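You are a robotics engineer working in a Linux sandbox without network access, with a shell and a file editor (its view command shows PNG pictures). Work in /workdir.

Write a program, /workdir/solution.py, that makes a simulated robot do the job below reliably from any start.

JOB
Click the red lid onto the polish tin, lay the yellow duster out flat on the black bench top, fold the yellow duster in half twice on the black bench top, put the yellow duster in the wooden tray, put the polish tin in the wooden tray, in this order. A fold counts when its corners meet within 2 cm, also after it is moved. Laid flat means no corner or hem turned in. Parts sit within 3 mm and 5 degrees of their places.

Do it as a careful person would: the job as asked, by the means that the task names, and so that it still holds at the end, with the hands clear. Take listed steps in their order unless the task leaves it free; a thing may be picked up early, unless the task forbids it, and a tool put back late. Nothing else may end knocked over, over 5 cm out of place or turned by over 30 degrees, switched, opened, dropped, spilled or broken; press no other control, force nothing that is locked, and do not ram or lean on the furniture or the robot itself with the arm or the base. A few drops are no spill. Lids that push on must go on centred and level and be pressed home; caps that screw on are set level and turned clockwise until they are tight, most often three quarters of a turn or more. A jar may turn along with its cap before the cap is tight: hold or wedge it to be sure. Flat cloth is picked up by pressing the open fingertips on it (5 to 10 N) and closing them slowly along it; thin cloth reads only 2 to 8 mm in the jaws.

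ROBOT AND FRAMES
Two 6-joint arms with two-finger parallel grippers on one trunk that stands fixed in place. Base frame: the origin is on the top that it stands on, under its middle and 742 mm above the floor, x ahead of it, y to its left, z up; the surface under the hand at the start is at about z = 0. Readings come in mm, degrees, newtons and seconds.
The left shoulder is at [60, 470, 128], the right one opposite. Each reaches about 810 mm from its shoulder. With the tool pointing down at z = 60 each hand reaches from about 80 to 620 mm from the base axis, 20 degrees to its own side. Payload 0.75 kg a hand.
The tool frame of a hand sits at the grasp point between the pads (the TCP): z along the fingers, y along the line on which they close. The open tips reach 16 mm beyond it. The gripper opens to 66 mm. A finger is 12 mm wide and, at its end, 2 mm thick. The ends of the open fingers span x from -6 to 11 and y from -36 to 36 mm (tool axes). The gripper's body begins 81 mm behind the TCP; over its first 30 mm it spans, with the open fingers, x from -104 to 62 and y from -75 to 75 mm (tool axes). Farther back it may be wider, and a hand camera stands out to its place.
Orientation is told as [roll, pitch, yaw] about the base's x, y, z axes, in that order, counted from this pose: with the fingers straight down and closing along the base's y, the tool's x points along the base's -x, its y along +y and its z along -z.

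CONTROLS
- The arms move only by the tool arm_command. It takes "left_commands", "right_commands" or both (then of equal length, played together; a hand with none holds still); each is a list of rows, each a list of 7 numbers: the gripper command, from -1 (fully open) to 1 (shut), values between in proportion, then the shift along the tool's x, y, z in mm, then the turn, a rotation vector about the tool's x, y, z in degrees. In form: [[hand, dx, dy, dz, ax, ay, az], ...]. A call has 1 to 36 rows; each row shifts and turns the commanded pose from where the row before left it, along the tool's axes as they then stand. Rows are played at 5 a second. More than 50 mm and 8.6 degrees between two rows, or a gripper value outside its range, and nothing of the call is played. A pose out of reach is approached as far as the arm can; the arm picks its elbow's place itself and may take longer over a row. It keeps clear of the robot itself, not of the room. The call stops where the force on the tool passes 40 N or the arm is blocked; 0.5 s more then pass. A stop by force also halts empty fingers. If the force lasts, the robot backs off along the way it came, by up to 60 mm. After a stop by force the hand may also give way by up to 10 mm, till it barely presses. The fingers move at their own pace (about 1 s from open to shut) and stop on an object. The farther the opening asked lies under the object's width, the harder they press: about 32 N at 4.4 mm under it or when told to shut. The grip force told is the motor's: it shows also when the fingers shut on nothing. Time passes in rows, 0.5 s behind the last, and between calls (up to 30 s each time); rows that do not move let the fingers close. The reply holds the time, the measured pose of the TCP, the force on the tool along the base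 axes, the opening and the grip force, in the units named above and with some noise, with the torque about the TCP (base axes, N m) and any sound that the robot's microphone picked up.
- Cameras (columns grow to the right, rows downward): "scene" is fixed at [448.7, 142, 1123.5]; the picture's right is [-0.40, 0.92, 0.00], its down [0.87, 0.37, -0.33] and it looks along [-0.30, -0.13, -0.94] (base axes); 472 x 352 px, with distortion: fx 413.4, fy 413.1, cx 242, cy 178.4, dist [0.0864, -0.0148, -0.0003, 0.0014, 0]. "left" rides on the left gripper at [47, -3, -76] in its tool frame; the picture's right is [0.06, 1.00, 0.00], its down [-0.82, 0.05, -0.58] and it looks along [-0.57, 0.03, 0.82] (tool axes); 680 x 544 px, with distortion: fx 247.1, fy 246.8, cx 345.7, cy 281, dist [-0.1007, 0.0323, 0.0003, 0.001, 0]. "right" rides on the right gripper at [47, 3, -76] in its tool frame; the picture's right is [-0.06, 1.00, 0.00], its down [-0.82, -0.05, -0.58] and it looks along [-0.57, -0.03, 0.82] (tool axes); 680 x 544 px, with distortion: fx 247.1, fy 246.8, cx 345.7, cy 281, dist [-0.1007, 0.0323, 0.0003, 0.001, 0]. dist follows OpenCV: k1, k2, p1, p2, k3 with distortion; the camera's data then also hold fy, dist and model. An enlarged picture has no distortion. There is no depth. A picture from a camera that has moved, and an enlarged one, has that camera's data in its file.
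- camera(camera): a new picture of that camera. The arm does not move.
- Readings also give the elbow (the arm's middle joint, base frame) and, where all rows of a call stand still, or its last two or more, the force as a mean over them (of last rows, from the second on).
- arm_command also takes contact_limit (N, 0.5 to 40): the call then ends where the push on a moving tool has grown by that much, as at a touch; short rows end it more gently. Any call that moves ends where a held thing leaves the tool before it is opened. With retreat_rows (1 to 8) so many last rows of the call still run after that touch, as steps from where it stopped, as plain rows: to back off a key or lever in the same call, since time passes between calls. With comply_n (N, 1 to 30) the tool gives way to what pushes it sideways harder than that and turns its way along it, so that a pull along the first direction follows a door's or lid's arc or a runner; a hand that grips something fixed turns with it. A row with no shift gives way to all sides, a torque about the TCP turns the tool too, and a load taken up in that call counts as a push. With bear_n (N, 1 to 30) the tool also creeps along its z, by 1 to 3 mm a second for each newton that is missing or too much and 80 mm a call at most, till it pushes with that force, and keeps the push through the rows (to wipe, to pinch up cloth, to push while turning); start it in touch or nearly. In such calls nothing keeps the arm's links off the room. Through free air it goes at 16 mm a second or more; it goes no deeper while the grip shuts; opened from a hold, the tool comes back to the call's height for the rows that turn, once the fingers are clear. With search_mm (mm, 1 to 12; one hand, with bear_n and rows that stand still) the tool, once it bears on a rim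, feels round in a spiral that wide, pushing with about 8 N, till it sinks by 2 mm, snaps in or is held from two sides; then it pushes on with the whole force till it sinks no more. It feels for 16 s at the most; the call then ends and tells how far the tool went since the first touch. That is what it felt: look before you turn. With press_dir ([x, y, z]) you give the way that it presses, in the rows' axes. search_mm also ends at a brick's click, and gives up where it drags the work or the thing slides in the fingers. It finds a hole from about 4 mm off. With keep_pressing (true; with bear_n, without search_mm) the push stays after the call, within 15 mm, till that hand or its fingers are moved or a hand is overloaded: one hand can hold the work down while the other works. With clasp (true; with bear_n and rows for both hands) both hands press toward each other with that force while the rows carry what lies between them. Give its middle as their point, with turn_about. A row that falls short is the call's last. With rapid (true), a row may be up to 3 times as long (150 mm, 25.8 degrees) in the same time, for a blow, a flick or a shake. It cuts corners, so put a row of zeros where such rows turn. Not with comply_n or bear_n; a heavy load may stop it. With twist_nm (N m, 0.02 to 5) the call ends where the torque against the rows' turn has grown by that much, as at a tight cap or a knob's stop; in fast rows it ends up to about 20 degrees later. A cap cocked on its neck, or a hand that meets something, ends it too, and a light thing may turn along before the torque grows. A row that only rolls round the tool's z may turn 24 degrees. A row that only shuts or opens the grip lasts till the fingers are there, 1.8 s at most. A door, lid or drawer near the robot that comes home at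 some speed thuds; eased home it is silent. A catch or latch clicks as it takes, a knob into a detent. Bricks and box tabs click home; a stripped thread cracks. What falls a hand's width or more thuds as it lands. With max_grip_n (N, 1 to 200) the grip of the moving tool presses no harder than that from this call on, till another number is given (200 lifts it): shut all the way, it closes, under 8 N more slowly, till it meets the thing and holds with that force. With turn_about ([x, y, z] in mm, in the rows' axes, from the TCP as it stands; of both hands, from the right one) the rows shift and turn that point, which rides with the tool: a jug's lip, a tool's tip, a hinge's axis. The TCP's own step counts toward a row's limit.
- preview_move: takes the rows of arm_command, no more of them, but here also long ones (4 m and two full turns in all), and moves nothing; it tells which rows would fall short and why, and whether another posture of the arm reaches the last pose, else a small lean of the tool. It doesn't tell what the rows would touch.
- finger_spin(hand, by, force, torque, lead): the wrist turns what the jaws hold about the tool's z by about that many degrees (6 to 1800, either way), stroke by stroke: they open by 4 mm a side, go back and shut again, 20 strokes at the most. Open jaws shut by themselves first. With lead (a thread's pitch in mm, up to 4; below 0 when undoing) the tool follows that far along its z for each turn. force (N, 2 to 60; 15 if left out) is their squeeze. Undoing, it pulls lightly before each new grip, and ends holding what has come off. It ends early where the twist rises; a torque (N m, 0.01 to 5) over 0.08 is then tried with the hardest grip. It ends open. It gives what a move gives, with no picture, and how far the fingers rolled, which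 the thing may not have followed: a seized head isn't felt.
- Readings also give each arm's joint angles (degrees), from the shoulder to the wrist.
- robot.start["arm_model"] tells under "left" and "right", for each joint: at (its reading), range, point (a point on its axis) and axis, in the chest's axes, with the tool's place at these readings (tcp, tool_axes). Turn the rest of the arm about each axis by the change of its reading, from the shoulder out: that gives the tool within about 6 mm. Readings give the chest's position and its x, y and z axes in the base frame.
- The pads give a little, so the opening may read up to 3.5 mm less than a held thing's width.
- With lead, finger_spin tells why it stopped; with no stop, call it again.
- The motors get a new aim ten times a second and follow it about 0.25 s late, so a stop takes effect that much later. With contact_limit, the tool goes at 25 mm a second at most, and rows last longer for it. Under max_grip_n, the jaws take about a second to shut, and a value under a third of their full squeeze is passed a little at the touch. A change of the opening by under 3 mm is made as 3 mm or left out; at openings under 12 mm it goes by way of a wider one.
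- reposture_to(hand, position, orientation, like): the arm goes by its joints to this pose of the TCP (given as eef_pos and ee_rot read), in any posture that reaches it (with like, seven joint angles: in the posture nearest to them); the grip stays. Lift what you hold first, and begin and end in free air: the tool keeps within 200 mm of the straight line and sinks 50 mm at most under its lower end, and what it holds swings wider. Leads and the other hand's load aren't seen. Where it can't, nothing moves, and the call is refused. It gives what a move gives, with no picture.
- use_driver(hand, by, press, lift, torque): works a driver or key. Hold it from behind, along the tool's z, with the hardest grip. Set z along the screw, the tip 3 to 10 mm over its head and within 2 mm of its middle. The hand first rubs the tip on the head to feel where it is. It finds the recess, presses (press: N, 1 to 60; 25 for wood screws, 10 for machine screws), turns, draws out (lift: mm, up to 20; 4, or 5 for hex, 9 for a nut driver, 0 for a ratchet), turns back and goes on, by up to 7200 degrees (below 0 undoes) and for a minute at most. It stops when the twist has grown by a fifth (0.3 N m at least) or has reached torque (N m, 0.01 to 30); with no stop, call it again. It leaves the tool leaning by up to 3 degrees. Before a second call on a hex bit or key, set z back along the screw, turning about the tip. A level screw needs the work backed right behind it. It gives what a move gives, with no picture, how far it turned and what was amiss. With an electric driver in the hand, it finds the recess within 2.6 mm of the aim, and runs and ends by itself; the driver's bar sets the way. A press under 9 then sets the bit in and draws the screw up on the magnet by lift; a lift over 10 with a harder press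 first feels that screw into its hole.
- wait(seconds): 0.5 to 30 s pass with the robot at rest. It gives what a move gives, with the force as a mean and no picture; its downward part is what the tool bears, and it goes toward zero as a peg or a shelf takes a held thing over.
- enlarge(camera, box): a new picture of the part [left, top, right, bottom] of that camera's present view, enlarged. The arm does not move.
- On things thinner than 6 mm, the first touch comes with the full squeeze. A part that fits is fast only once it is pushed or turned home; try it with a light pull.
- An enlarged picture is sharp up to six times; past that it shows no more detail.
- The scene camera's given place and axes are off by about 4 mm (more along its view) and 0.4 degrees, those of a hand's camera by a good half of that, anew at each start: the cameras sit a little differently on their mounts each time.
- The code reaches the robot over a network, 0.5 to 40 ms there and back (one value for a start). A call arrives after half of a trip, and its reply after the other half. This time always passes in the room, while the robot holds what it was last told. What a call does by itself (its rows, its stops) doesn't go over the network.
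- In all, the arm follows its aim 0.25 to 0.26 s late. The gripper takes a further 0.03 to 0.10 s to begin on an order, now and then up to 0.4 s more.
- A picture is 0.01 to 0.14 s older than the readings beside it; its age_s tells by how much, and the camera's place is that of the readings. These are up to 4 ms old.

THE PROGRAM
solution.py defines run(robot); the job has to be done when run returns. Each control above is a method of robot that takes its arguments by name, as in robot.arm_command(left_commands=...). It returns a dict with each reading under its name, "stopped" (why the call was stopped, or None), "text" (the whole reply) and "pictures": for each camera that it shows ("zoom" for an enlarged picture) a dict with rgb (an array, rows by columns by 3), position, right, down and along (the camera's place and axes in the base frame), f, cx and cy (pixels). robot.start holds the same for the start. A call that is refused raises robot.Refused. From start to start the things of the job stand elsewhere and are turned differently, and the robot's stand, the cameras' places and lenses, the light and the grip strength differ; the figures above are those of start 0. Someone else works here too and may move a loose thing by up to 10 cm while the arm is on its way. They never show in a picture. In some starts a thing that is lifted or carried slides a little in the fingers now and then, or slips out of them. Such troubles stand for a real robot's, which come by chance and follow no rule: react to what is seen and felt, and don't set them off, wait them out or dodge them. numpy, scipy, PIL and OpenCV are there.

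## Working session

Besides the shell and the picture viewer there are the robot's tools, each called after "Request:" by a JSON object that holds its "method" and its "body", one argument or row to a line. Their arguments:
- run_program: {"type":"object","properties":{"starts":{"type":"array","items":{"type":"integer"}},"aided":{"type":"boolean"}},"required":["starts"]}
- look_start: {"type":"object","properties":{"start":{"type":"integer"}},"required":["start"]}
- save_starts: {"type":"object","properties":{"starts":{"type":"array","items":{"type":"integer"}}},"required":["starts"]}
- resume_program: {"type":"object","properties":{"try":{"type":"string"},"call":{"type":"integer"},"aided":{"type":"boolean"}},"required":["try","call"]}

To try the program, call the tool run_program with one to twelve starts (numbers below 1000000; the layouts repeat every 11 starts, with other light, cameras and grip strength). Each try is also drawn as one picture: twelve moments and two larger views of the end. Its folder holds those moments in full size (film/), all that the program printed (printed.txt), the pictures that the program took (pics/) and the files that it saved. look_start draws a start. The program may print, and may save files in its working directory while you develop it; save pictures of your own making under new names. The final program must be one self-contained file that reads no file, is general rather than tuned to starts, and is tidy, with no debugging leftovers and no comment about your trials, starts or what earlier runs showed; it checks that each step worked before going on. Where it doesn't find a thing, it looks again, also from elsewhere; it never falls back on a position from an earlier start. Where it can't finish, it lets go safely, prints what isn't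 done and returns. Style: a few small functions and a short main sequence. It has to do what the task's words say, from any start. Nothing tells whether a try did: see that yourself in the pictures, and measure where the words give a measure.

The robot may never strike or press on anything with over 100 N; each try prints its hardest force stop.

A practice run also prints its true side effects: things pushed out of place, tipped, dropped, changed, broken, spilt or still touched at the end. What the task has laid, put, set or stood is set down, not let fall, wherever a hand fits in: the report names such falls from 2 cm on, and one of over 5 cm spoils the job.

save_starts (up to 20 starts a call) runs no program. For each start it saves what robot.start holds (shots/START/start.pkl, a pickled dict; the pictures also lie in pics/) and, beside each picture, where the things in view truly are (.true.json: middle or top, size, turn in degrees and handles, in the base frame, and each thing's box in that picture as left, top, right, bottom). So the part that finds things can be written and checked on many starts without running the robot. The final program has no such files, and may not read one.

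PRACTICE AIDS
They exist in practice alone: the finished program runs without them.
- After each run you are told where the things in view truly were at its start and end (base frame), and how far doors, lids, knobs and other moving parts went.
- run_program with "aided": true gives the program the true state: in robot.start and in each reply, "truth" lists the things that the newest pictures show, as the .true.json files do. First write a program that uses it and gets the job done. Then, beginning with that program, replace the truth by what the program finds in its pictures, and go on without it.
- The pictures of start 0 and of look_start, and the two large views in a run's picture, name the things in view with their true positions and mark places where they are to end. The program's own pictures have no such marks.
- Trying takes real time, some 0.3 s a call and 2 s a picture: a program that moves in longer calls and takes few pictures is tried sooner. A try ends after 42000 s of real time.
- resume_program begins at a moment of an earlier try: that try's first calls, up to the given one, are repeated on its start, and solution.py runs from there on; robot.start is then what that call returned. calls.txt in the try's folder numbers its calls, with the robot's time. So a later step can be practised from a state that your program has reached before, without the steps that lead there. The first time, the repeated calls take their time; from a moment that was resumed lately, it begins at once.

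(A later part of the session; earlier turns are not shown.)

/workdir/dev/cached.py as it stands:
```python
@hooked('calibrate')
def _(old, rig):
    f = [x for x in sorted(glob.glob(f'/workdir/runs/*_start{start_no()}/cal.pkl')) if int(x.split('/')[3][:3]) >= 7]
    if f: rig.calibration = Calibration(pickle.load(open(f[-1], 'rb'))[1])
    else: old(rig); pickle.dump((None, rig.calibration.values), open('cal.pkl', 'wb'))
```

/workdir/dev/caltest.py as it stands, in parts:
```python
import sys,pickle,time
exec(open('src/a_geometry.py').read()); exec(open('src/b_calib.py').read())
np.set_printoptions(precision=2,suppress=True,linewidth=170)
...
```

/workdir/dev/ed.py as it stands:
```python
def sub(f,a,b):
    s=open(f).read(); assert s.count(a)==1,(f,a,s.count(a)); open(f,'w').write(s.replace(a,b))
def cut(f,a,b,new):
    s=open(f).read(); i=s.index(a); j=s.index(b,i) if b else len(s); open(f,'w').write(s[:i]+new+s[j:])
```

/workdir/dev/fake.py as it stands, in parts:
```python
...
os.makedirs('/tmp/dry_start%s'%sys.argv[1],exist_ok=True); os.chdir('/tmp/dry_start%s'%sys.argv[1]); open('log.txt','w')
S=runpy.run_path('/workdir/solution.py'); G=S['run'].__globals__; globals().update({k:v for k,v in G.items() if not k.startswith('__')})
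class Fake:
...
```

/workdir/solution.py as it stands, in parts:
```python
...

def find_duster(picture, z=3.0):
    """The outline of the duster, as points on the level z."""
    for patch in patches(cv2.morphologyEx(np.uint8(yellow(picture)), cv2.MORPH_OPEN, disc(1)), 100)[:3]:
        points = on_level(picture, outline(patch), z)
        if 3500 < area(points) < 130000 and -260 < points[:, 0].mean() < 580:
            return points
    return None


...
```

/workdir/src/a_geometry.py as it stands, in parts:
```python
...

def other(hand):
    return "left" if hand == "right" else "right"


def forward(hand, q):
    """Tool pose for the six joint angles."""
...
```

```bash
cd /workdir; cat src/[a-y]_*.py > /tmp/clean.py; python3 - <<'EOF'
import ast,re,collections
src=open('/tmp/clean.py').read(); t=ast.parse(src)
defs=[]
for n in t.body:
    if isinstance(n,(ast.FunctionDef,ast.ClassDef)):
        defs.append(n.name)
        if isinstance(n,ast.ClassDef):
            for m in n.body:
                if isinstance(m,ast.FunctionDef): defs.append(m.name)
    elif isinstance(n,ast.Assign):
        for x in ast.walk(n.targets[0]):
            if isinstance(x,ast.Name): defs.append(x.id)
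    elif isinstance(n,(ast.Import,ast.ImportFrom)):
        defs+= [a.asname or a.name for a in n.names]
use=collections.Counter([x.id for x in ast.walk(t) if isinstance(x,ast.Name) and isinstance(x.ctx,ast.Load)]+[x.attr for x in ast.walk(t) if isinstance(x,ast.Attribute)])
print('unused',[d for d in defs if not use[d]])
print('dupes',[d for d,c in collections.Counter(defs).items() if c>1])
for f in ast.walk(t):
    if isinstance(f,ast.FunctionDef):
        loads={x.id for x in ast.walk(f) if isinstance(x,ast.Name) and isinstance(x.ctx,ast.Load)}
        stores={x.id for x in ast.walk(f) if isinstance(x,ast.Name) and isinstance(x.ctx,ast.Store)}
        u=[a.arg for a in f.args.args if a.arg not in loads]+[s for s in stores if s not in loads and s!='_']
        if u: print(f.name,u)
        if f.end_lineno-f.lineno>24: print('long',f.name,f.end_lineno-f.lineno)
print(len(src.splitlines()), max(map(len,src.splitlines())))
EOF
python3 -m pyflakes /tmp/clean.py 2>&1 | head
```

```text
unused ['other', '__init__', '__init__', '__init__', 'run']
dupes ['__init__']
corner_stroke ['points']
long lay_out 32
1835 158
python3.13: No module named pyflakes
```

```bash
cd /workdir; python3 - <<'EOF'
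import sys; sys.path.insert(0,'dev')
from ed import *
sub('src/a_geometry.py','''def other(hand):
    return "left" if hand == "right" else "right"


''','')
EOF
grep -n "other(" dev/full.py dev/devlib.py dev/cached.py dev/e3*.py | head; cat > final.sh <<'EOF'
#!/bin/bash
cd /workdir; cat src/[a-y]_*.py > solution.py; python3 -m py_compile solution.py
EOF
chmod +x final.sh; ./final.sh; rm -rf old/src_069; cp -r src old/src_069; grep -n "log(\|pickle\|open(" solution.py; tail -15 solution.py
```

```text
286:    shade, seen = grid.draw(picture, np.log(rgb.mean(2) + 5), plain * np.float32(past_fingers(picture)))
         ("the duster is not folded and in the tray", pack_duster),
         ("the tin is not in the tray", pack_tin))


def run(robot):
    rig, left = Rig(robot), list(STEPS)
    try:
        get_ready(rig)
        while left:
            left[0][1](rig)
            left.pop(0)
    except (Trouble, robot.Refused) as trouble:
        print(f"Stopped, as {trouble}:", "; ".join(name for name, _ in left))
        give_up(rig)
    park(rig)
```

Request:
{"method": "run_program", "body": {
  "starts": [300,301,302,303,305,306,307,308,309,310,311,312],
  "aided": false
}}

```text
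start 300: the program ran to its end; ended at 466 s after 341 calls; force stops 0; side effects: none; picture: runs/069_start300/film.png
truly, at the start (base frame, mm): polish tin middle [287.0, -219.0, 18.0], turned -111.0 degrees; polish tin lid middle [325.0, -465.0, 7.0], turned -121.0 degrees; yellow duster middle [-170.0, -111.0, 25.0], its own corners [[-115.0, -114.0, 1.0], [-190.0, -9.0, 2.0], [-115.0, -147.0, 24.0], [-171.0, -222.0, 1.0]], 18% lying open; black bench top top [90.0, -100.0, 0.0], turned 90.0 degrees; wooden tray top [78.0, 219.0, 6.0], turned 95.0 degrees; wooden tray middle [78.0, 219.0, 14.0], turned 95.0 degrees
truly, at the end (base frame, mm): polish tin middle [-29.0, 167.0, 24.0], turned -72.0 degrees; polish tin lid middle [-29.0, 167.0, 39.0], turned -36.0 degrees; yellow duster middle [110.0, 220.0, 10.0], its own corners [[154.0, 314.0, 15.0], [155.0, 316.0, 11.0], [154.0, 315.0, 12.0], [151.0, 313.0, 14.0]], 27% lying open; black bench top top [90.0, -100.0, 0.0], turned 90.0 degrees; wooden tray top [78.0, 219.0, 6.0], turned 95.0 degrees; wooden tray middle [78.0, 219.0, 14.0], turned 95.0 degrees

start 301: the program ran to its end; ended at 536 s after 379 calls; force stops 0; side effects: none; picture: runs/069_start301/film.png
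truly, at the start (base frame, mm): polish tin middle [314.0, -193.0, 18.0], turned 44.0 degrees; polish tin lid middle [216.0, -525.0, 7.0], turned -7.0 degrees; yellow duster middle [-140.0, -101.0, 24.0], its own corners [[-86.0, -123.0, 1.0], [-107.0, 2.0, 2.0], [-109.0, -140.0, 25.0], [-179.0, -208.0, 1.0]], 19% lying open; black bench top top [90.0, -100.0, 0.0], turned 90.0 degrees; wooden tray top [213.0, 179.0, 6.0], turned 85.0 degrees; wooden tray middle [213.0, 179.0, 14.0], turned 85.0 degrees
truly, at the end (base frame, mm): polish tin middle [326.0, 221.0, 24.0], turned 92.0 degrees; polish tin lid middle [326.0, 221.0, 39.0], turned 104.0 degrees; yellow duster middle [182.0, 180.0, 10.0], its own corners [[254.0, 254.0, 7.0], [243.0, 238.0, 26.0], [256.0, 255.0, 19.0], [255.0, 253.0, 11.0]], 27% lying open; black bench top top [90.0, -100.0, 0.0], turned 90.0 degrees; wooden tray top [213.0, 179.0, 6.0], turned 85.0 degrees; wooden tray middle [213.0, 179.0, 14.0], turned 85.0 degrees

start 302: the program ran to its end; ended at 714 s after 503 calls; force stops 0; side effects: none; picture: runs/069_start302/film.png
truly, at the start (base frame, mm): polish tin middle [343.0, -540.0, 18.0], turned 112.0 degrees; polish tin lid middle [269.0, -383.0, 7.0], turned -113.0 degrees; yellow duster middle [-134.0, -170.0, 24.0], its own corners [[-75.0, -199.0, 1.0], [-100.0, -77.0, 2.0], [-114.0, -216.0, 42.0], [-145.0, -284.0, 1.0]], 21% lying open; black bench top top [90.0, -100.0, 0.0], turned 90.0 degrees; wooden tray top [188.0, 238.0, 6.0], turned 107.0 degrees; wooden tray middle [188.0, 238.0, 14.0], turned 107.0 degrees
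truly, at the end (base frame, mm): polish tin middle [277.0, 313.0, 24.0], turned -150.0 degrees; polish tin lid middle [277.0, 313.0, 39.0], turned -68.0 degrees; yellow duster middle [166.0, 227.0, 10.0], its own corners [[205.0, 323.0, 7.0], [204.0, 319.0, 16.0], [201.0, 324.0, 13.0], [204.0, 320.0, 12.0]], 26% lying open; black bench top top [90.0, -100.0, 0.0], turned 90.0 degrees; wooden tray top [188.0, 238.0, 6.0], turned 107.0 degrees; wooden tray middle [188.0, 238.0, 14.0], turned 107.0 degrees

start 303: the program ran to its end; ended at 508 s after 377 calls; force stops 0; side effects: none; picture: runs/069_start303/film.png
truly, at the start (base frame, mm): polish tin middle [251.0, -212.0, 18.0], turned 167.0 degrees; polish tin lid middle [300.0, -333.0, 7.0], turned -88.0 degrees; yellow duster middle [-196.0, -110.0, 25.0], its own corners [[-164.0, -148.0, 1.0], [-145.0, -19.0, 2.0], [-147.0, -115.0, 59.0], [-212.0, -218.0, 7.0]], 18% lying open; black bench top top [90.0, -100.0, 0.0], turned 90.0 degrees; wooden tray top [73.0, 220.0, 6.0], turned 91.0 degrees
truly, at the end (base frame, mm): polish tin middle [-32.0, 269.0, 24.0], turned -161.0 degrees; polish tin lid middle [-32.0, 269.0, 39.0], turned -33.0 degrees; yellow duster middle [120.0, 217.0, 10.0], its own corners [[200.0, 285.0, 8.0], [201.0, 284.0, 7.0], [201.0, 280.0, 16.0], [201.0, 282.0, 10.0]], 26% lying open; black bench top top [90.0, -100.0, 0.0], turned 90.0 degrees; wooden tray top [73.0, 220.0, 6.0], turned 91.0 degrees; wooden tray middle [73.0, 220.0, 14.0], turned 91.0 degrees

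start 305: the program ran to its end; ended at 586 s after 420 calls; force stops 0; side effects: none; picture: runs/069_start305/film.png
truly, at the start (base frame, mm): polish tin middle [338.0, -382.0, 18.0], turned -163.0 degrees; polish tin lid middle [314.0, -189.0, 7.0], turned -130.0 degrees; yellow duster middle [-141.0, -80.0, 25.0], its own corners [[-93.0, -109.0, 1.0], [-103.0, 23.0, 2.0], [-108.0, -115.0, 35.0], [-178.0, -186.0, 1.0]], 20% lying open; black bench top top [90.0, 0.0, 0.0], turned 90.0 degrees; wooden tray top [132.0, 213.0, 6.0], turned 95.0 degrees; wooden tray middle [132.0, 213.0, 14.0], turned 95.0 degrees
truly, at the end (base frame, mm): polish tin middle [31.0, 161.0, 24.0], turned -98.0 degrees; polish tin lid middle [31.0, 161.0, 39.0], turned -97.0 degrees; yellow duster middle [160.0, 220.0, 11.0], its own corners [[219.0, 304.0, 13.0], [224.0, 302.0, 8.0], [223.0, 298.0, 27.0], [223.0, 301.0, 17.0]], 26% lying open; black bench top top [90.0, 0.0, 0.0], turned 90.0 degrees; wooden tray top [132.0, 213.0, 6.0], turned 95.0 degrees; wooden tray middle [132.0, 213.0, 14.0], turned 95.0 degrees

start 306: the program ran to its end; ended at 542 s after 397 calls; force stops 0; side effects: none; picture: runs/069_start306/film.png
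truly, at the start (base frame, mm): polish tin middle [309.0, -303.0, 18.0], turned 141.0 degrees; polish tin lid middle [295.0, -422.0, 7.0], turned -18.0 degrees; yellow duster middle [-132.0, -77.0, 25.0], its own corners [[-83.0, -110.0, 1.0], [-99.0, 26.0, 2.0], [-110.0, -138.0, 14.0], [-179.0, -189.0, 1.0]], 20% lying open; black bench top top [90.0, 0.0, 0.0], turned 90.0 degrees; wooden tray top [206.0, 222.0, 6.0], turned 104.0 degrees; wooden tray middle [206.0, 222.0, 14.0], turned 104.0 degrees
truly, at the end (base frame, mm): polish tin middle [299.0, 290.0, 24.0], turned -165.0 degrees; polish tin lid middle [299.0, 290.0, 39.0], turned 56.0 degrees; yellow duster middle [192.0, 217.0, 10.0], its own corners [[231.0, 310.0, 7.0], [236.0, 310.0, 8.0], [231.0, 315.0, 11.0], [231.0, 311.0, 22.0]], 27% lying open; black bench top top [90.0, 0.0, 0.0], turned 90.0 degrees; wooden tray top [206.0, 222.0, 6.0], turned 104.0 degrees; wooden tray middle [206.0, 222.0, 14.0], turned 104.0 degrees

start 307: the program ran to its end; ended at 746 s after 540 calls; force stops 0; side effects: none; picture: runs/069_start307/film.png
truly, at the start (base frame, mm): polish tin middle [343.0, -267.0, 18.0], turned 96.0 degrees; polish tin lid middle [268.0, -511.0, 7.0], turned 130.0 degrees; yellow duster middle [-189.0, -143.0, 22.0], its own corners [[-142.0, -154.0, 1.0], [-171.0, -23.0, 1.0], [-146.0, -175.0, 12.0], [-155.0, -261.0, 1.0]], 23% lying open; black bench top top [90.0, -100.0, 0.0], turned 90.0 degrees; wooden tray top [189.0, 247.0, 6.0], turned 99.0 degrees; wooden tray middle [189.0, 247.0, 14.0], turned 99.0 degrees
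truly, at the end (base frame, mm): polish tin middle [290.0, 308.0, 24.0], turned 146.0 degrees; polish tin lid middle [290.0, 308.0, 39.0], turned -133.0 degrees; yellow duster middle [179.0, 246.0, 10.0], its own corners [[238.0, 332.0, 7.0], [239.0, 329.0, 9.0], [239.0, 334.0, 12.0], [226.0, 311.0, 23.0]], 26% lying open; black bench top top [90.0, -100.0, 0.0], turned 90.0 degrees; wooden tray top [189.0, 247.0, 6.0], turned 99.0 degrees; wooden tray middle [189.0, 247.0, 14.0], turned 99.0 degrees

start 308: the program ran to its end; ended at 636 s after 467 calls; force stops 0; side effects: none; picture: runs/069_start308/film.png
truly, at the start (base frame, mm): polish tin middle [277.0, -281.0, 18.0], turned 155.0 degrees; polish tin lid middle [351.0, -390.0, 7.0], turned 147.0 degrees; yellow duster middle [-152.0, -170.0, 23.0], its own corners [[-109.0, -198.0, 1.0], [-106.0, -56.0, 2.0], [-104.0, -203.0, 45.0], [-201.0, -278.0, 1.0]], 23% lying open; black bench top top [90.0, -100.0, 0.0], turned 90.0 degrees; wooden tray top [218.0, 224.0, 6.0], turned 96.0 degrees; wooden tray middle [218.0, 224.0, 14.0], turned 96.0 degrees
truly, at the end (base frame, mm): polish tin middle [323.0, 282.0, 24.0], turned -162.0 degrees; polish tin lid middle [323.0, 282.0, 39.0], turned -143.0 degrees; yellow duster middle [190.0, 219.0, 10.0], its own corners [[251.0, 304.0, 12.0], [250.0, 300.0, 14.0], [253.0, 305.0, 7.0], [253.0, 303.0, 9.0]], 27% lying open; black bench top top [90.0, -100.0, 0.0], turned 90.0 degrees; wooden tray top [218.0, 224.0, 6.0], turned 96.0 degrees; wooden tray middle [218.0, 224.0, 14.0], turned 96.0 degrees

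start 309: the program ran to its end; ended at 881 s after 606 calls; force stops 0; side effects: none; picture: runs/069_start309/film.png
truly, at the start (base frame, mm): polish tin middle [333.0, -314.0, 18.0], turned 115.0 degrees; polish tin lid middle [254.0, -461.0, 7.0], turned 87.0 degrees; yellow duster middle [-141.0, -60.0, 23.0], its own corners [[-80.0, -84.0, 1.0], [-99.0, 50.0, 2.0], [-107.0, -101.0, 10.0], [-190.0, -171.0, 1.0]], 22% lying open; black bench top top [90.0, 0.0, 0.0], turned 90.0 degrees; wooden tray top [145.0, 232.0, 6.0], turned 97.0 degrees; wooden tray middle [145.0, 232.0, 14.0], turned 97.0 degrees
truly, at the end (base frame, mm): polish tin lid middle [47.0, 180.0, 39.0], turned 169.0 degrees; yellow duster middle [183.0, 233.0, 11.0], its own corners [[245.0, 320.0, 10.0], [244.0, 312.0, 15.0], [244.0, 315.0, 7.0], [242.0, 308.0, 9.0]], 26% lying open; black bench top top [90.0, 0.0, 0.0], turned 90.0 degrees; wooden tray top [145.0, 232.0, 6.0], turned 97.0 degrees; wooden tray middle [145.0, 232.0, 14.0], turned 97.0 degrees

start 310: the program ran to its end; ended at 423 s after 313 calls; force stops 0; side effects: none; picture: runs/069_start310/film.png
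truly, at the start (base frame, mm): polish tin middle [290.0, -128.0, 18.0], turned 77.0 degrees; polish tin lid middle [280.0, -231.0, 7.0], turned 141.0 degrees; yellow duster middle [-142.0, -60.0, 20.0], its own corners [[-95.0, -93.0, 1.0], [-82.0, 39.0, 2.0], [-134.0, -115.0, 33.0], [-145.0, -174.0, 1.0]], 24% lying open; black bench top top [90.0, 0.0, 0.0], turned 90.0 degrees; wooden tray top [203.0, 213.0, 6.0], turned 86.0 degrees; wooden tray middle [203.0, 213.0, 14.0], turned 86.0 degrees
truly, at the end (base frame, mm): polish tin middle [320.0, 251.0, 24.0], turned 115.0 degrees; polish tin lid middle [320.0, 251.0, 39.0], turned 179.0 degrees; yellow duster middle [197.0, 220.0, 10.0], its own corners [[271.0, 291.0, 15.0], [273.0, 291.0, 7.0], [272.0, 292.0, 8.0], [269.0, 294.0, 9.0]], 27% lying open; black bench top top [90.0, 0.0, 0.0], turned 90.0 degrees; wooden tray top [203.0, 213.0, 6.0], turned 86.0 degrees; wooden tray middle [203.0, 213.0, 14.0], turned 86.0 degrees

start 311: the program ran to its end; ended at 1486 s after 945 calls; force stops 0; side effects: none; picture: runs/069_start311/film.png
truly, at the start (base frame, mm): polish tin middle [287.0, -219.0, 18.0], turned -111.0 degrees; polish tin lid middle [325.0, -465.0, 7.0], turned -121.0 degrees; yellow duster middle [-170.0, -111.0, 25.0], its own corners [[-115.0, -114.0, 1.0], [-190.0, -9.0, 2.0], [-115.0, -146.0, 24.0], [-171.0, -222.0, 1.0]], 18% lying open; black bench top top [90.0, -100.0, 0.0], turned 90.0 degrees; wooden tray top [78.0, 219.0, 6.0], turned 95.0 degrees
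truly, at the end (base frame, mm): polish tin middle [-29.0, 165.0, 24.0], turned -72.0 degrees; polish tin lid middle [-29.0, 165.0, 39.0], turned -34.0 degrees; yellow duster middle [121.0, 220.0, 10.0], its own corners [[162.0, 316.0, 7.0], [165.0, 313.0, 16.0], [161.0, 317.0, 15.0], [165.0, 307.0, 21.0]], 27% lying open; black bench top top [90.0, -100.0, 0.0], turned 90.0 degrees; wooden tray top [79.0, 220.0, 6.0], turned 95.0 degrees; wooden tray middle [79.0, 220.0, 14.0], turned 95.0 degrees

start 312: the program ran to its end; ended at 544 s after 410 calls; force stops 0; side effects: none; picture: runs/069_start312/film.png
truly, at the start (base frame, mm): polish tin middle [314.0, -193.0, 18.0], turned 44.0 degrees; polish tin lid middle [216.0, -525.0, 7.0], turned -7.0 degrees; yellow duster middle [-140.0, -101.0, 24.0], its own corners [[-86.0, -123.0, 1.0], [-107.0, 2.0, 2.0], [-109.0, -140.0, 25.0], [-179.0, -208.0, 1.0]], 19% lying open; black bench top top [90.0, -100.0, 0.0], turned 90.0 degrees; wooden tray top [213.0, 179.0, 6.0], turned 85.0 degrees; wooden tray middle [213.0, 179.0, 14.0], turned 85.0 degrees
truly, at the end (base frame, mm): polish tin middle [325.0, 213.0, 24.0], turned 86.0 degrees; polish tin lid middle [325.0, 213.0, 39.0], turned 102.0 degrees; yellow duster middle [190.0, 182.0, 11.0], its own corners [[262.0, 252.0, 14.0], [266.0, 255.0, 7.0], [263.0, 253.0, 10.0], [264.0, 255.0, 12.0]], 27% lying open; black bench top top [90.0, -100.0, 0.0], turned 90.0 degrees; wooden tray top [213.0, 179.0, 6.0], turned 85.0 degrees; wooden tray middle [213.0, 179.0, 14.0], turned 85.0 degrees
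```

```bash
cd /workdir; ls runs/069_start301 runs/069_start301/film; ls runs/069_start301/pics | tail -30; tail -50 runs/069_start301/calls.txt | cut -c1-200
```

```text
runs/069_start301:
calls.txt
film
film.png
pics
printed.txt
solution.py

runs/069_start301/film:
00_0s.png
01_64s.png
02_103s.png
03_164s.png
04_273s.png
05_343s.png
06_404s.png
07_442s.png
08_487s.png
09_512s.png
10_535s.png
11_536s.png
365_zoom.json
365_zoom.png
368_right.json
368_right.png
381_scene.json
381_scene.png
382_scene.json
382_scene.png
383_left.json
383_left.png
384_right.json
384_right.png
386_scene.json
386_scene.png
387_left.json
387_left.png
389_scene.json
389_scene.png
390_zoom.json
390_zoom.png
393_left.json
393_left.png
407_scene.json
407_scene.png
408_scene.json
408_scene.png
409_scene.json
409_scene.png
410_zoom.json
410_zoom.png
330 486.5 s camera
331 487.3 s camera
332 488.1 s camera
333 488.1 s camera
334 488.1 s enlarge
335 489.3 s arm_command
336 490.6 s arm_command
337 490.6 s camera
338 491.8 s arm_command
339 492.5 s arm_command
340 493.2 s arm_command
341 494.0 s arm_command
342 495.3 s arm_command
343 496.8 s arm_command
344 497.5 s arm_command
345 502.0 s arm_command
346 503.0 s arm_command
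347 504.3 s arm_command
348 505.4 s arm_command
349 508.2 s arm_command
350 508.2 s camera
351 509.0 s camera
352 509.0 s camera
353 509.1 s camera
354 511.6 s arm_command
355 511.6 s camera
356 511.7 s camera
357 514.1 s arm_command
358 514.1 s camera
359 514.1 s enlarge
360 517.1 s arm_command
361 518.4 s arm_command
362 518.4 s camera
363 519.6 s arm_command
364 520.3 s arm_command
365 521.1 s arm_command
366 521.8 s arm_command
367 523.1 s arm_command
368 524.0 s arm_command
369 525.4 s arm_command
370 526.7 s arm_command
371 529.7 s arm_command
372 531.6 s arm_command
373 532.5 s arm_command
374 533.5 s arm_command
375 535.2 s arm_command
376 535.2 s camera
377 536.0 s camera
378 536.0 s camera
379 536.0 s enlarge
```

View /workdir/runs/069_start301/film.png

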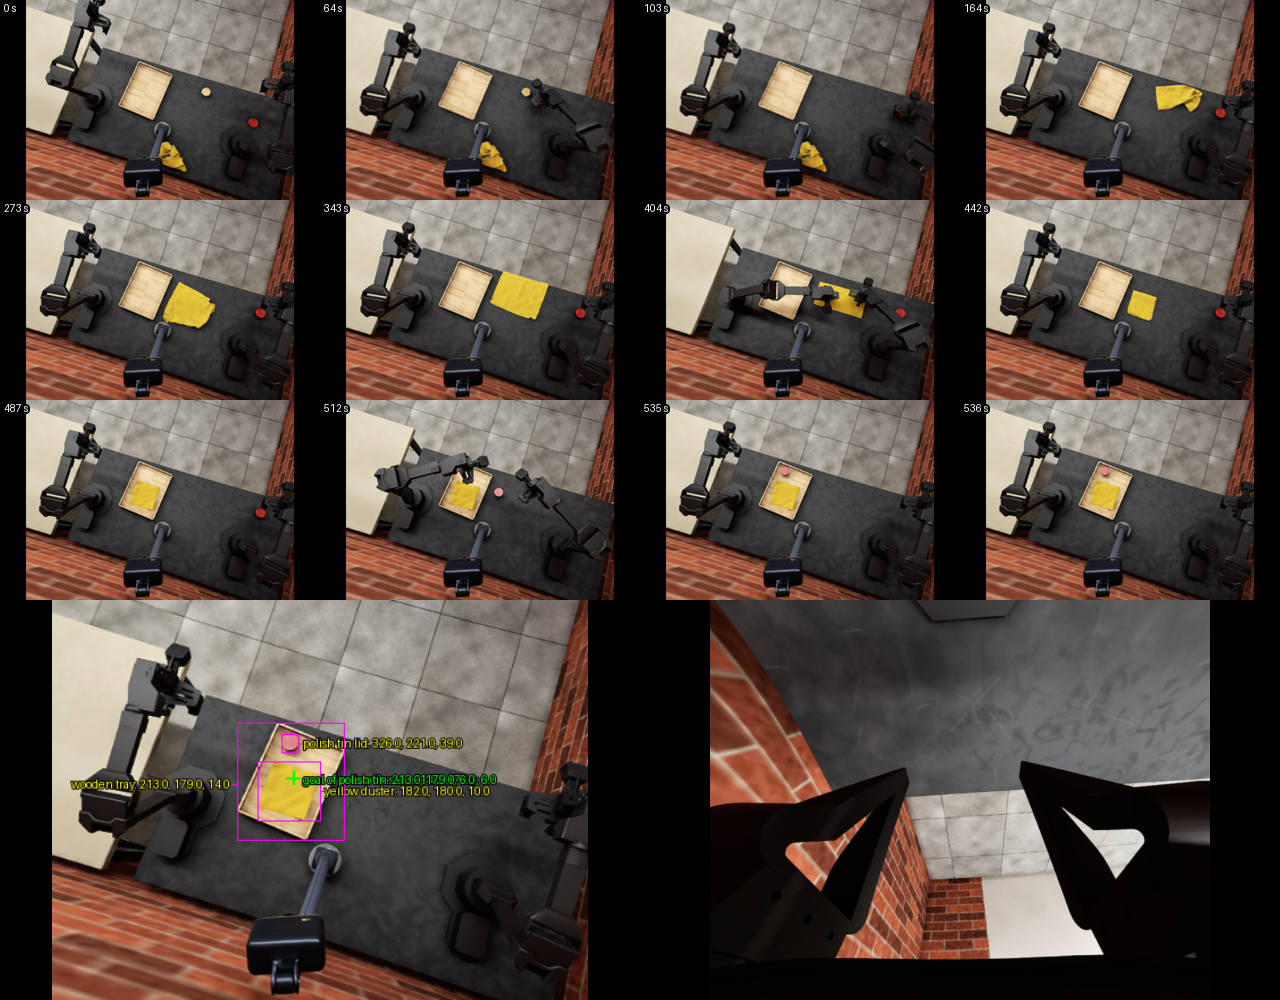

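```bash
cd /workdir; cat dev/sheet.py; python3 - <<'EOF'
import glob,cv2,numpy as np
tiles=[]
for d in sorted(glob.glob('runs/069_*')):
    z=sorted(glob.glob(d+'/pics/*_zoom.png'),key=lambda p:int(p.split('/')[-1].split('_')[0]))
    im=cv2.imread(z[-1]); im=cv2.resize(im,(400,int(400*im.shape[0]/im.shape[1])),interpolation=cv2.INTER_AREA)
    t=np.zeros((400,400,3),np.uint8); t[:min(400,im.shape[0])]=im[:400]
    cv2.putText(t,d[-3:],(5,20),0,0.7,(0,0,255),2); tiles.append(t)
cv2.imwrite('v/end069.png',np.vstack([np.hstack(tiles[i:i+4]) for i in range(0,12,4)]))
EOF
```

```text
import cv2, numpy as np, sys, glob
def sheet(files,out,cols,w=500):
    ims=[]
    for f in files:
        im=cv2.imread(f); h=int(w*0.8); s=min(w/im.shape[1],h/im.shape[0]); im=cv2.resize(im,None,fx=s,fy=s,interpolation=cv2.INTER_AREA)[:h,:w]; im=cv2.copyMakeBorder(im,0,h-im.shape[0],0,w-im.shape[1],0)
        cv2.putText(im,f.split('/')[-2][:3]+'_'+f.split('/')[-2].split('start')[-1]+' '+f.split('/')[-1][2:-4],(5,18),0,0.55,(255,255,255),1); ims.append(im)
    while len(ims)%cols: ims.append(ims[0]*0)
    cv2.imwrite(out,np.vstack([np.hstack(ims[i:i+cols]) for i in range(0,len(ims),cols)]))
if __name__=='__main__':
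    sheet([f for p in sys.argv[4:] for f in sorted(glob.glob(p))],sys.argv[1],int(sys.argv[2]),int(sys.argv[3]))
```

View /workdir/v/end069.png

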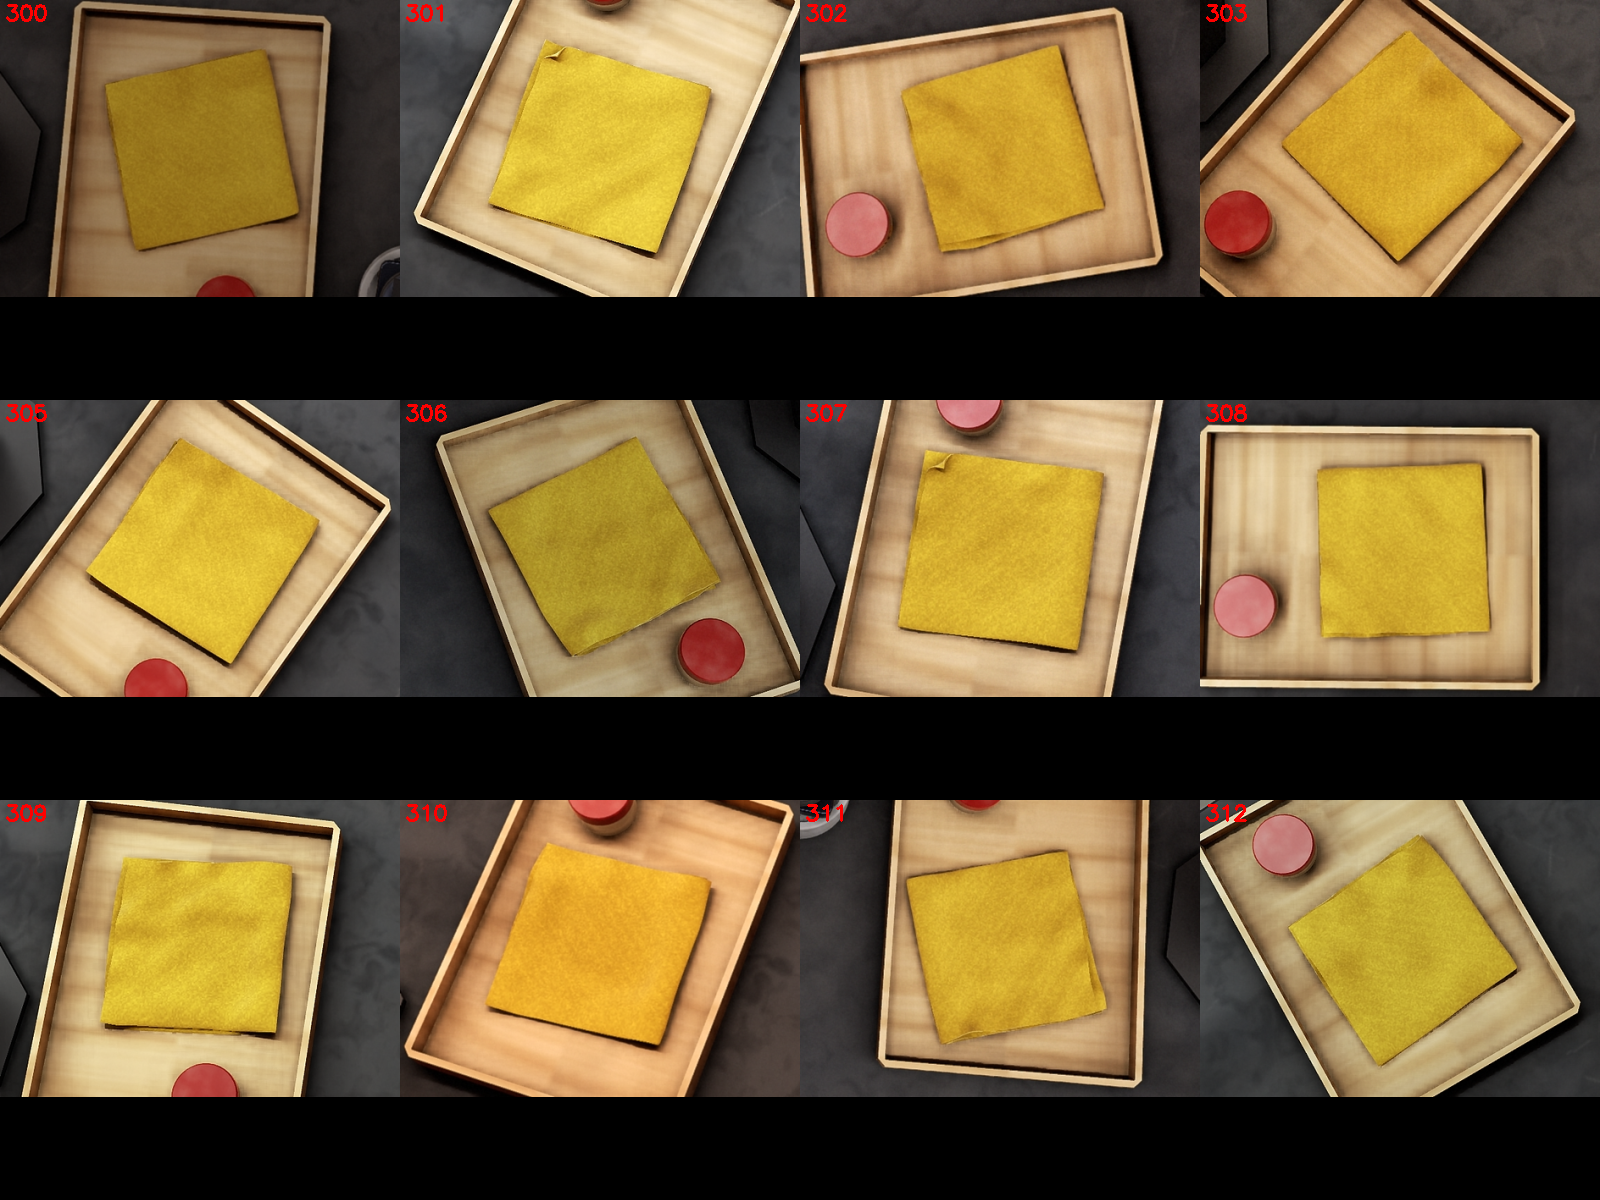

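```bash
cd /workdir; cat > dev/zooms.py <<'EOF'
import glob,cv2,numpy as np,sys
out,cols,w=sys.argv[1],int(sys.argv[2]),int(sys.argv[3]); tiles=[]
for spec in sys.argv[4:]:
    d,a,b=spec.split(':')
    z=sorted(glob.glob(f'runs/{d}/pics/*_zoom.png'),key=lambda p:int(p.split('/')[-1].split('_')[0]))
    for p in z[int(a):int(b) if b else None]:
        im=cv2.imread(p); im=cv2.resize(im,(w,int(w*im.shape[0]/im.shape[1])),interpolation=cv2.INTER_AREA); h=int(w*0.75)
        t=np.zeros((h,w,3),np.uint8); t[:min(h,im.shape[0])]=im[:h]
        cv2.putText(t,d[-3:]+' '+p.split('/')[-1][:-9],(5,20),0,0.6,(0,0,255),2); tiles.append(t)
while len(tiles)%cols: tiles.append(tiles[0]*0)
cv2.imwrite(out,np.vstack([np.hstack(tiles[i:i+cols]) for i in range(0,len(tiles),cols)]))
EOF
python3 dev/zooms.py v/z.png 4 480 069_start301:-10:-2 069_start307:-10:-2
```

```text
(no output)
```

View /workdir/v/z.png

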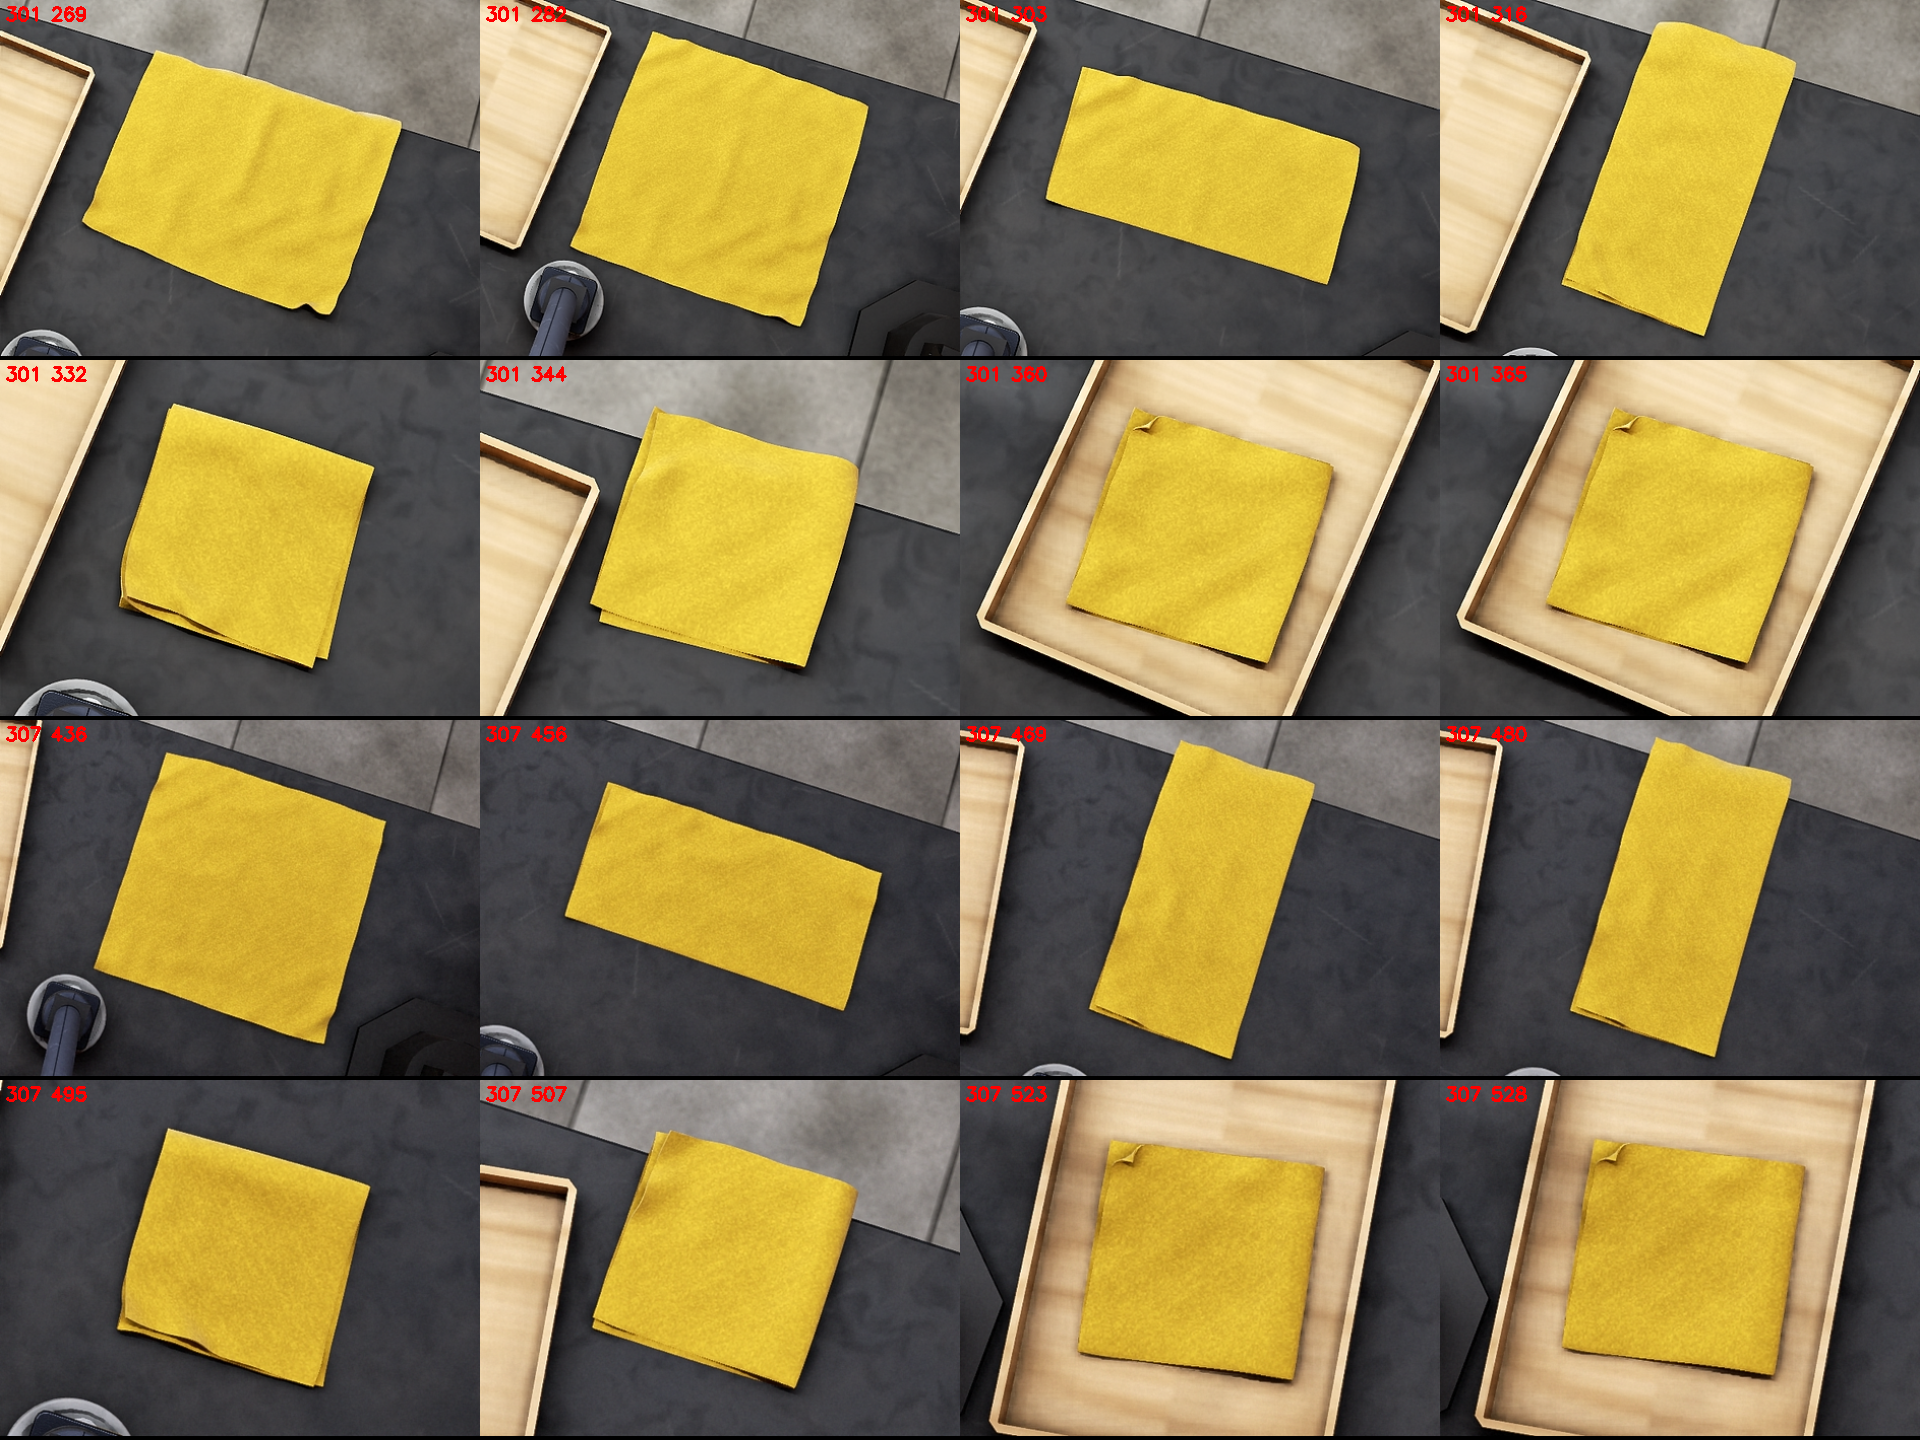

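```bash
cd /workdir; cat > dev/stages.py <<'EOF'
"""contact sheets of the flat / strip / packet stage of clean runs"""
import glob,cv2,numpy as np,sys,json,runpy
G=runpy.run_path('/workdir/solution.py')['run'].__globals__
def load(p):
    d=json.load(open(p[:-4]+'.json')); d={k:(np.array(v,float) if isinstance(v,list) else v) for k,v in d.items()}; d['rgb']=cv2.imread(p)[...,::-1].copy(); d['camera']='scene'; return d
rows={'flat':[],'strip':[],'packet':[]}
for d in sorted(glob.glob(f'runs/{sys.argv[1]}_*')):
    z=sorted(glob.glob(d+'/pics/*_zoom.png'),key=lambda p:int(p.split('/')[-1].split('_')[0]))[4:]; S=[]
    for p in z:
        P=G['find_duster'](load(p))
        if P is None: S.append('?'); continue
        P=G['evened'](P); s=np.sort(G['sides'](G['frame'](P))[:2]); full=G['area'](P)/s.prod()
        S.append('F' if G['cover'](P)>0.93 else 'S' if full>0.88 and abs(s[0]-157)<25 and s[1]>290 else 'P' if full>0.85 and s[1]<185 and s[0]>135 else '.')
    S=''.join(S); print(d,S)
    k=S.rfind('FS'); j=S.find('P',k)
    for name,i in (('flat',k),('strip',k+1),('packet',j)):
        im=cv2.imread(z[i]); w=480; h=360; im=cv2.resize(im,(w,int(w*im.shape[0]/im.shape[1])),interpolation=cv2.INTER_AREA)
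        t=np.zeros((h,w,3),np.uint8); t[:min(h,im.shape[0])]=im[:h]; cv2.putText(t,d[-3:]+' '+z[i].split('/')[-1][:-9],(5,20),0,0.6,(0,0,255),2); rows[name].append(t)
for name,T in rows.items():
    while len(T)%4: T.append(T[0]*0)
    cv2.imwrite(f'v/{name}.png',np.vstack([np.hstack(T[i:i+4]) for i in range(0,len(T),4)]))
EOF
cat runs/069_start301/pics/282_zoom.json; python3 dev/stages.py 069; cat runs/069_*/printed.txt
```

```text
{"position": [-11.8, -5.2, 1211.9], "right": [0.2967, -0.955, 0.0], "down": [-0.9435, -0.2932, -0.1541], "along": [0.1472, 0.0457, -0.9881], "f": 910.7, "cx": 87.0, "cy": 157.2, "age_s": 0.127}runs/069_start300 ....FF.FSSSPPPPPPP
runs/069_start301 .........FSSPPPPPP
runs/069_start302 .......FF.F.FFF.F.FFSSSPPPPPP
runs/069_start303 .........FSSSPPPPPP
runs/069_start305 ..........F.FSSSPPPPPP
runs/069_start306 .........F.FFSSPPPPPP
runs/069_start307 .......FFF.F.FFFFF.FFSSSPPPPPP
runs/069_start308 ...........F.F..FSSSPPPPPP
runs/069_start309 .................FF.FFSSSPPPPPP
runs/069_start310 ......FSSSPPPPPP
runs/069_start311 .........F.FSSSPPPPPPPPPPP..........F.F..FF.FF.FFSSSPPPPPPPP
runs/069_start312 .........FSSSPPPPPPPPP
```

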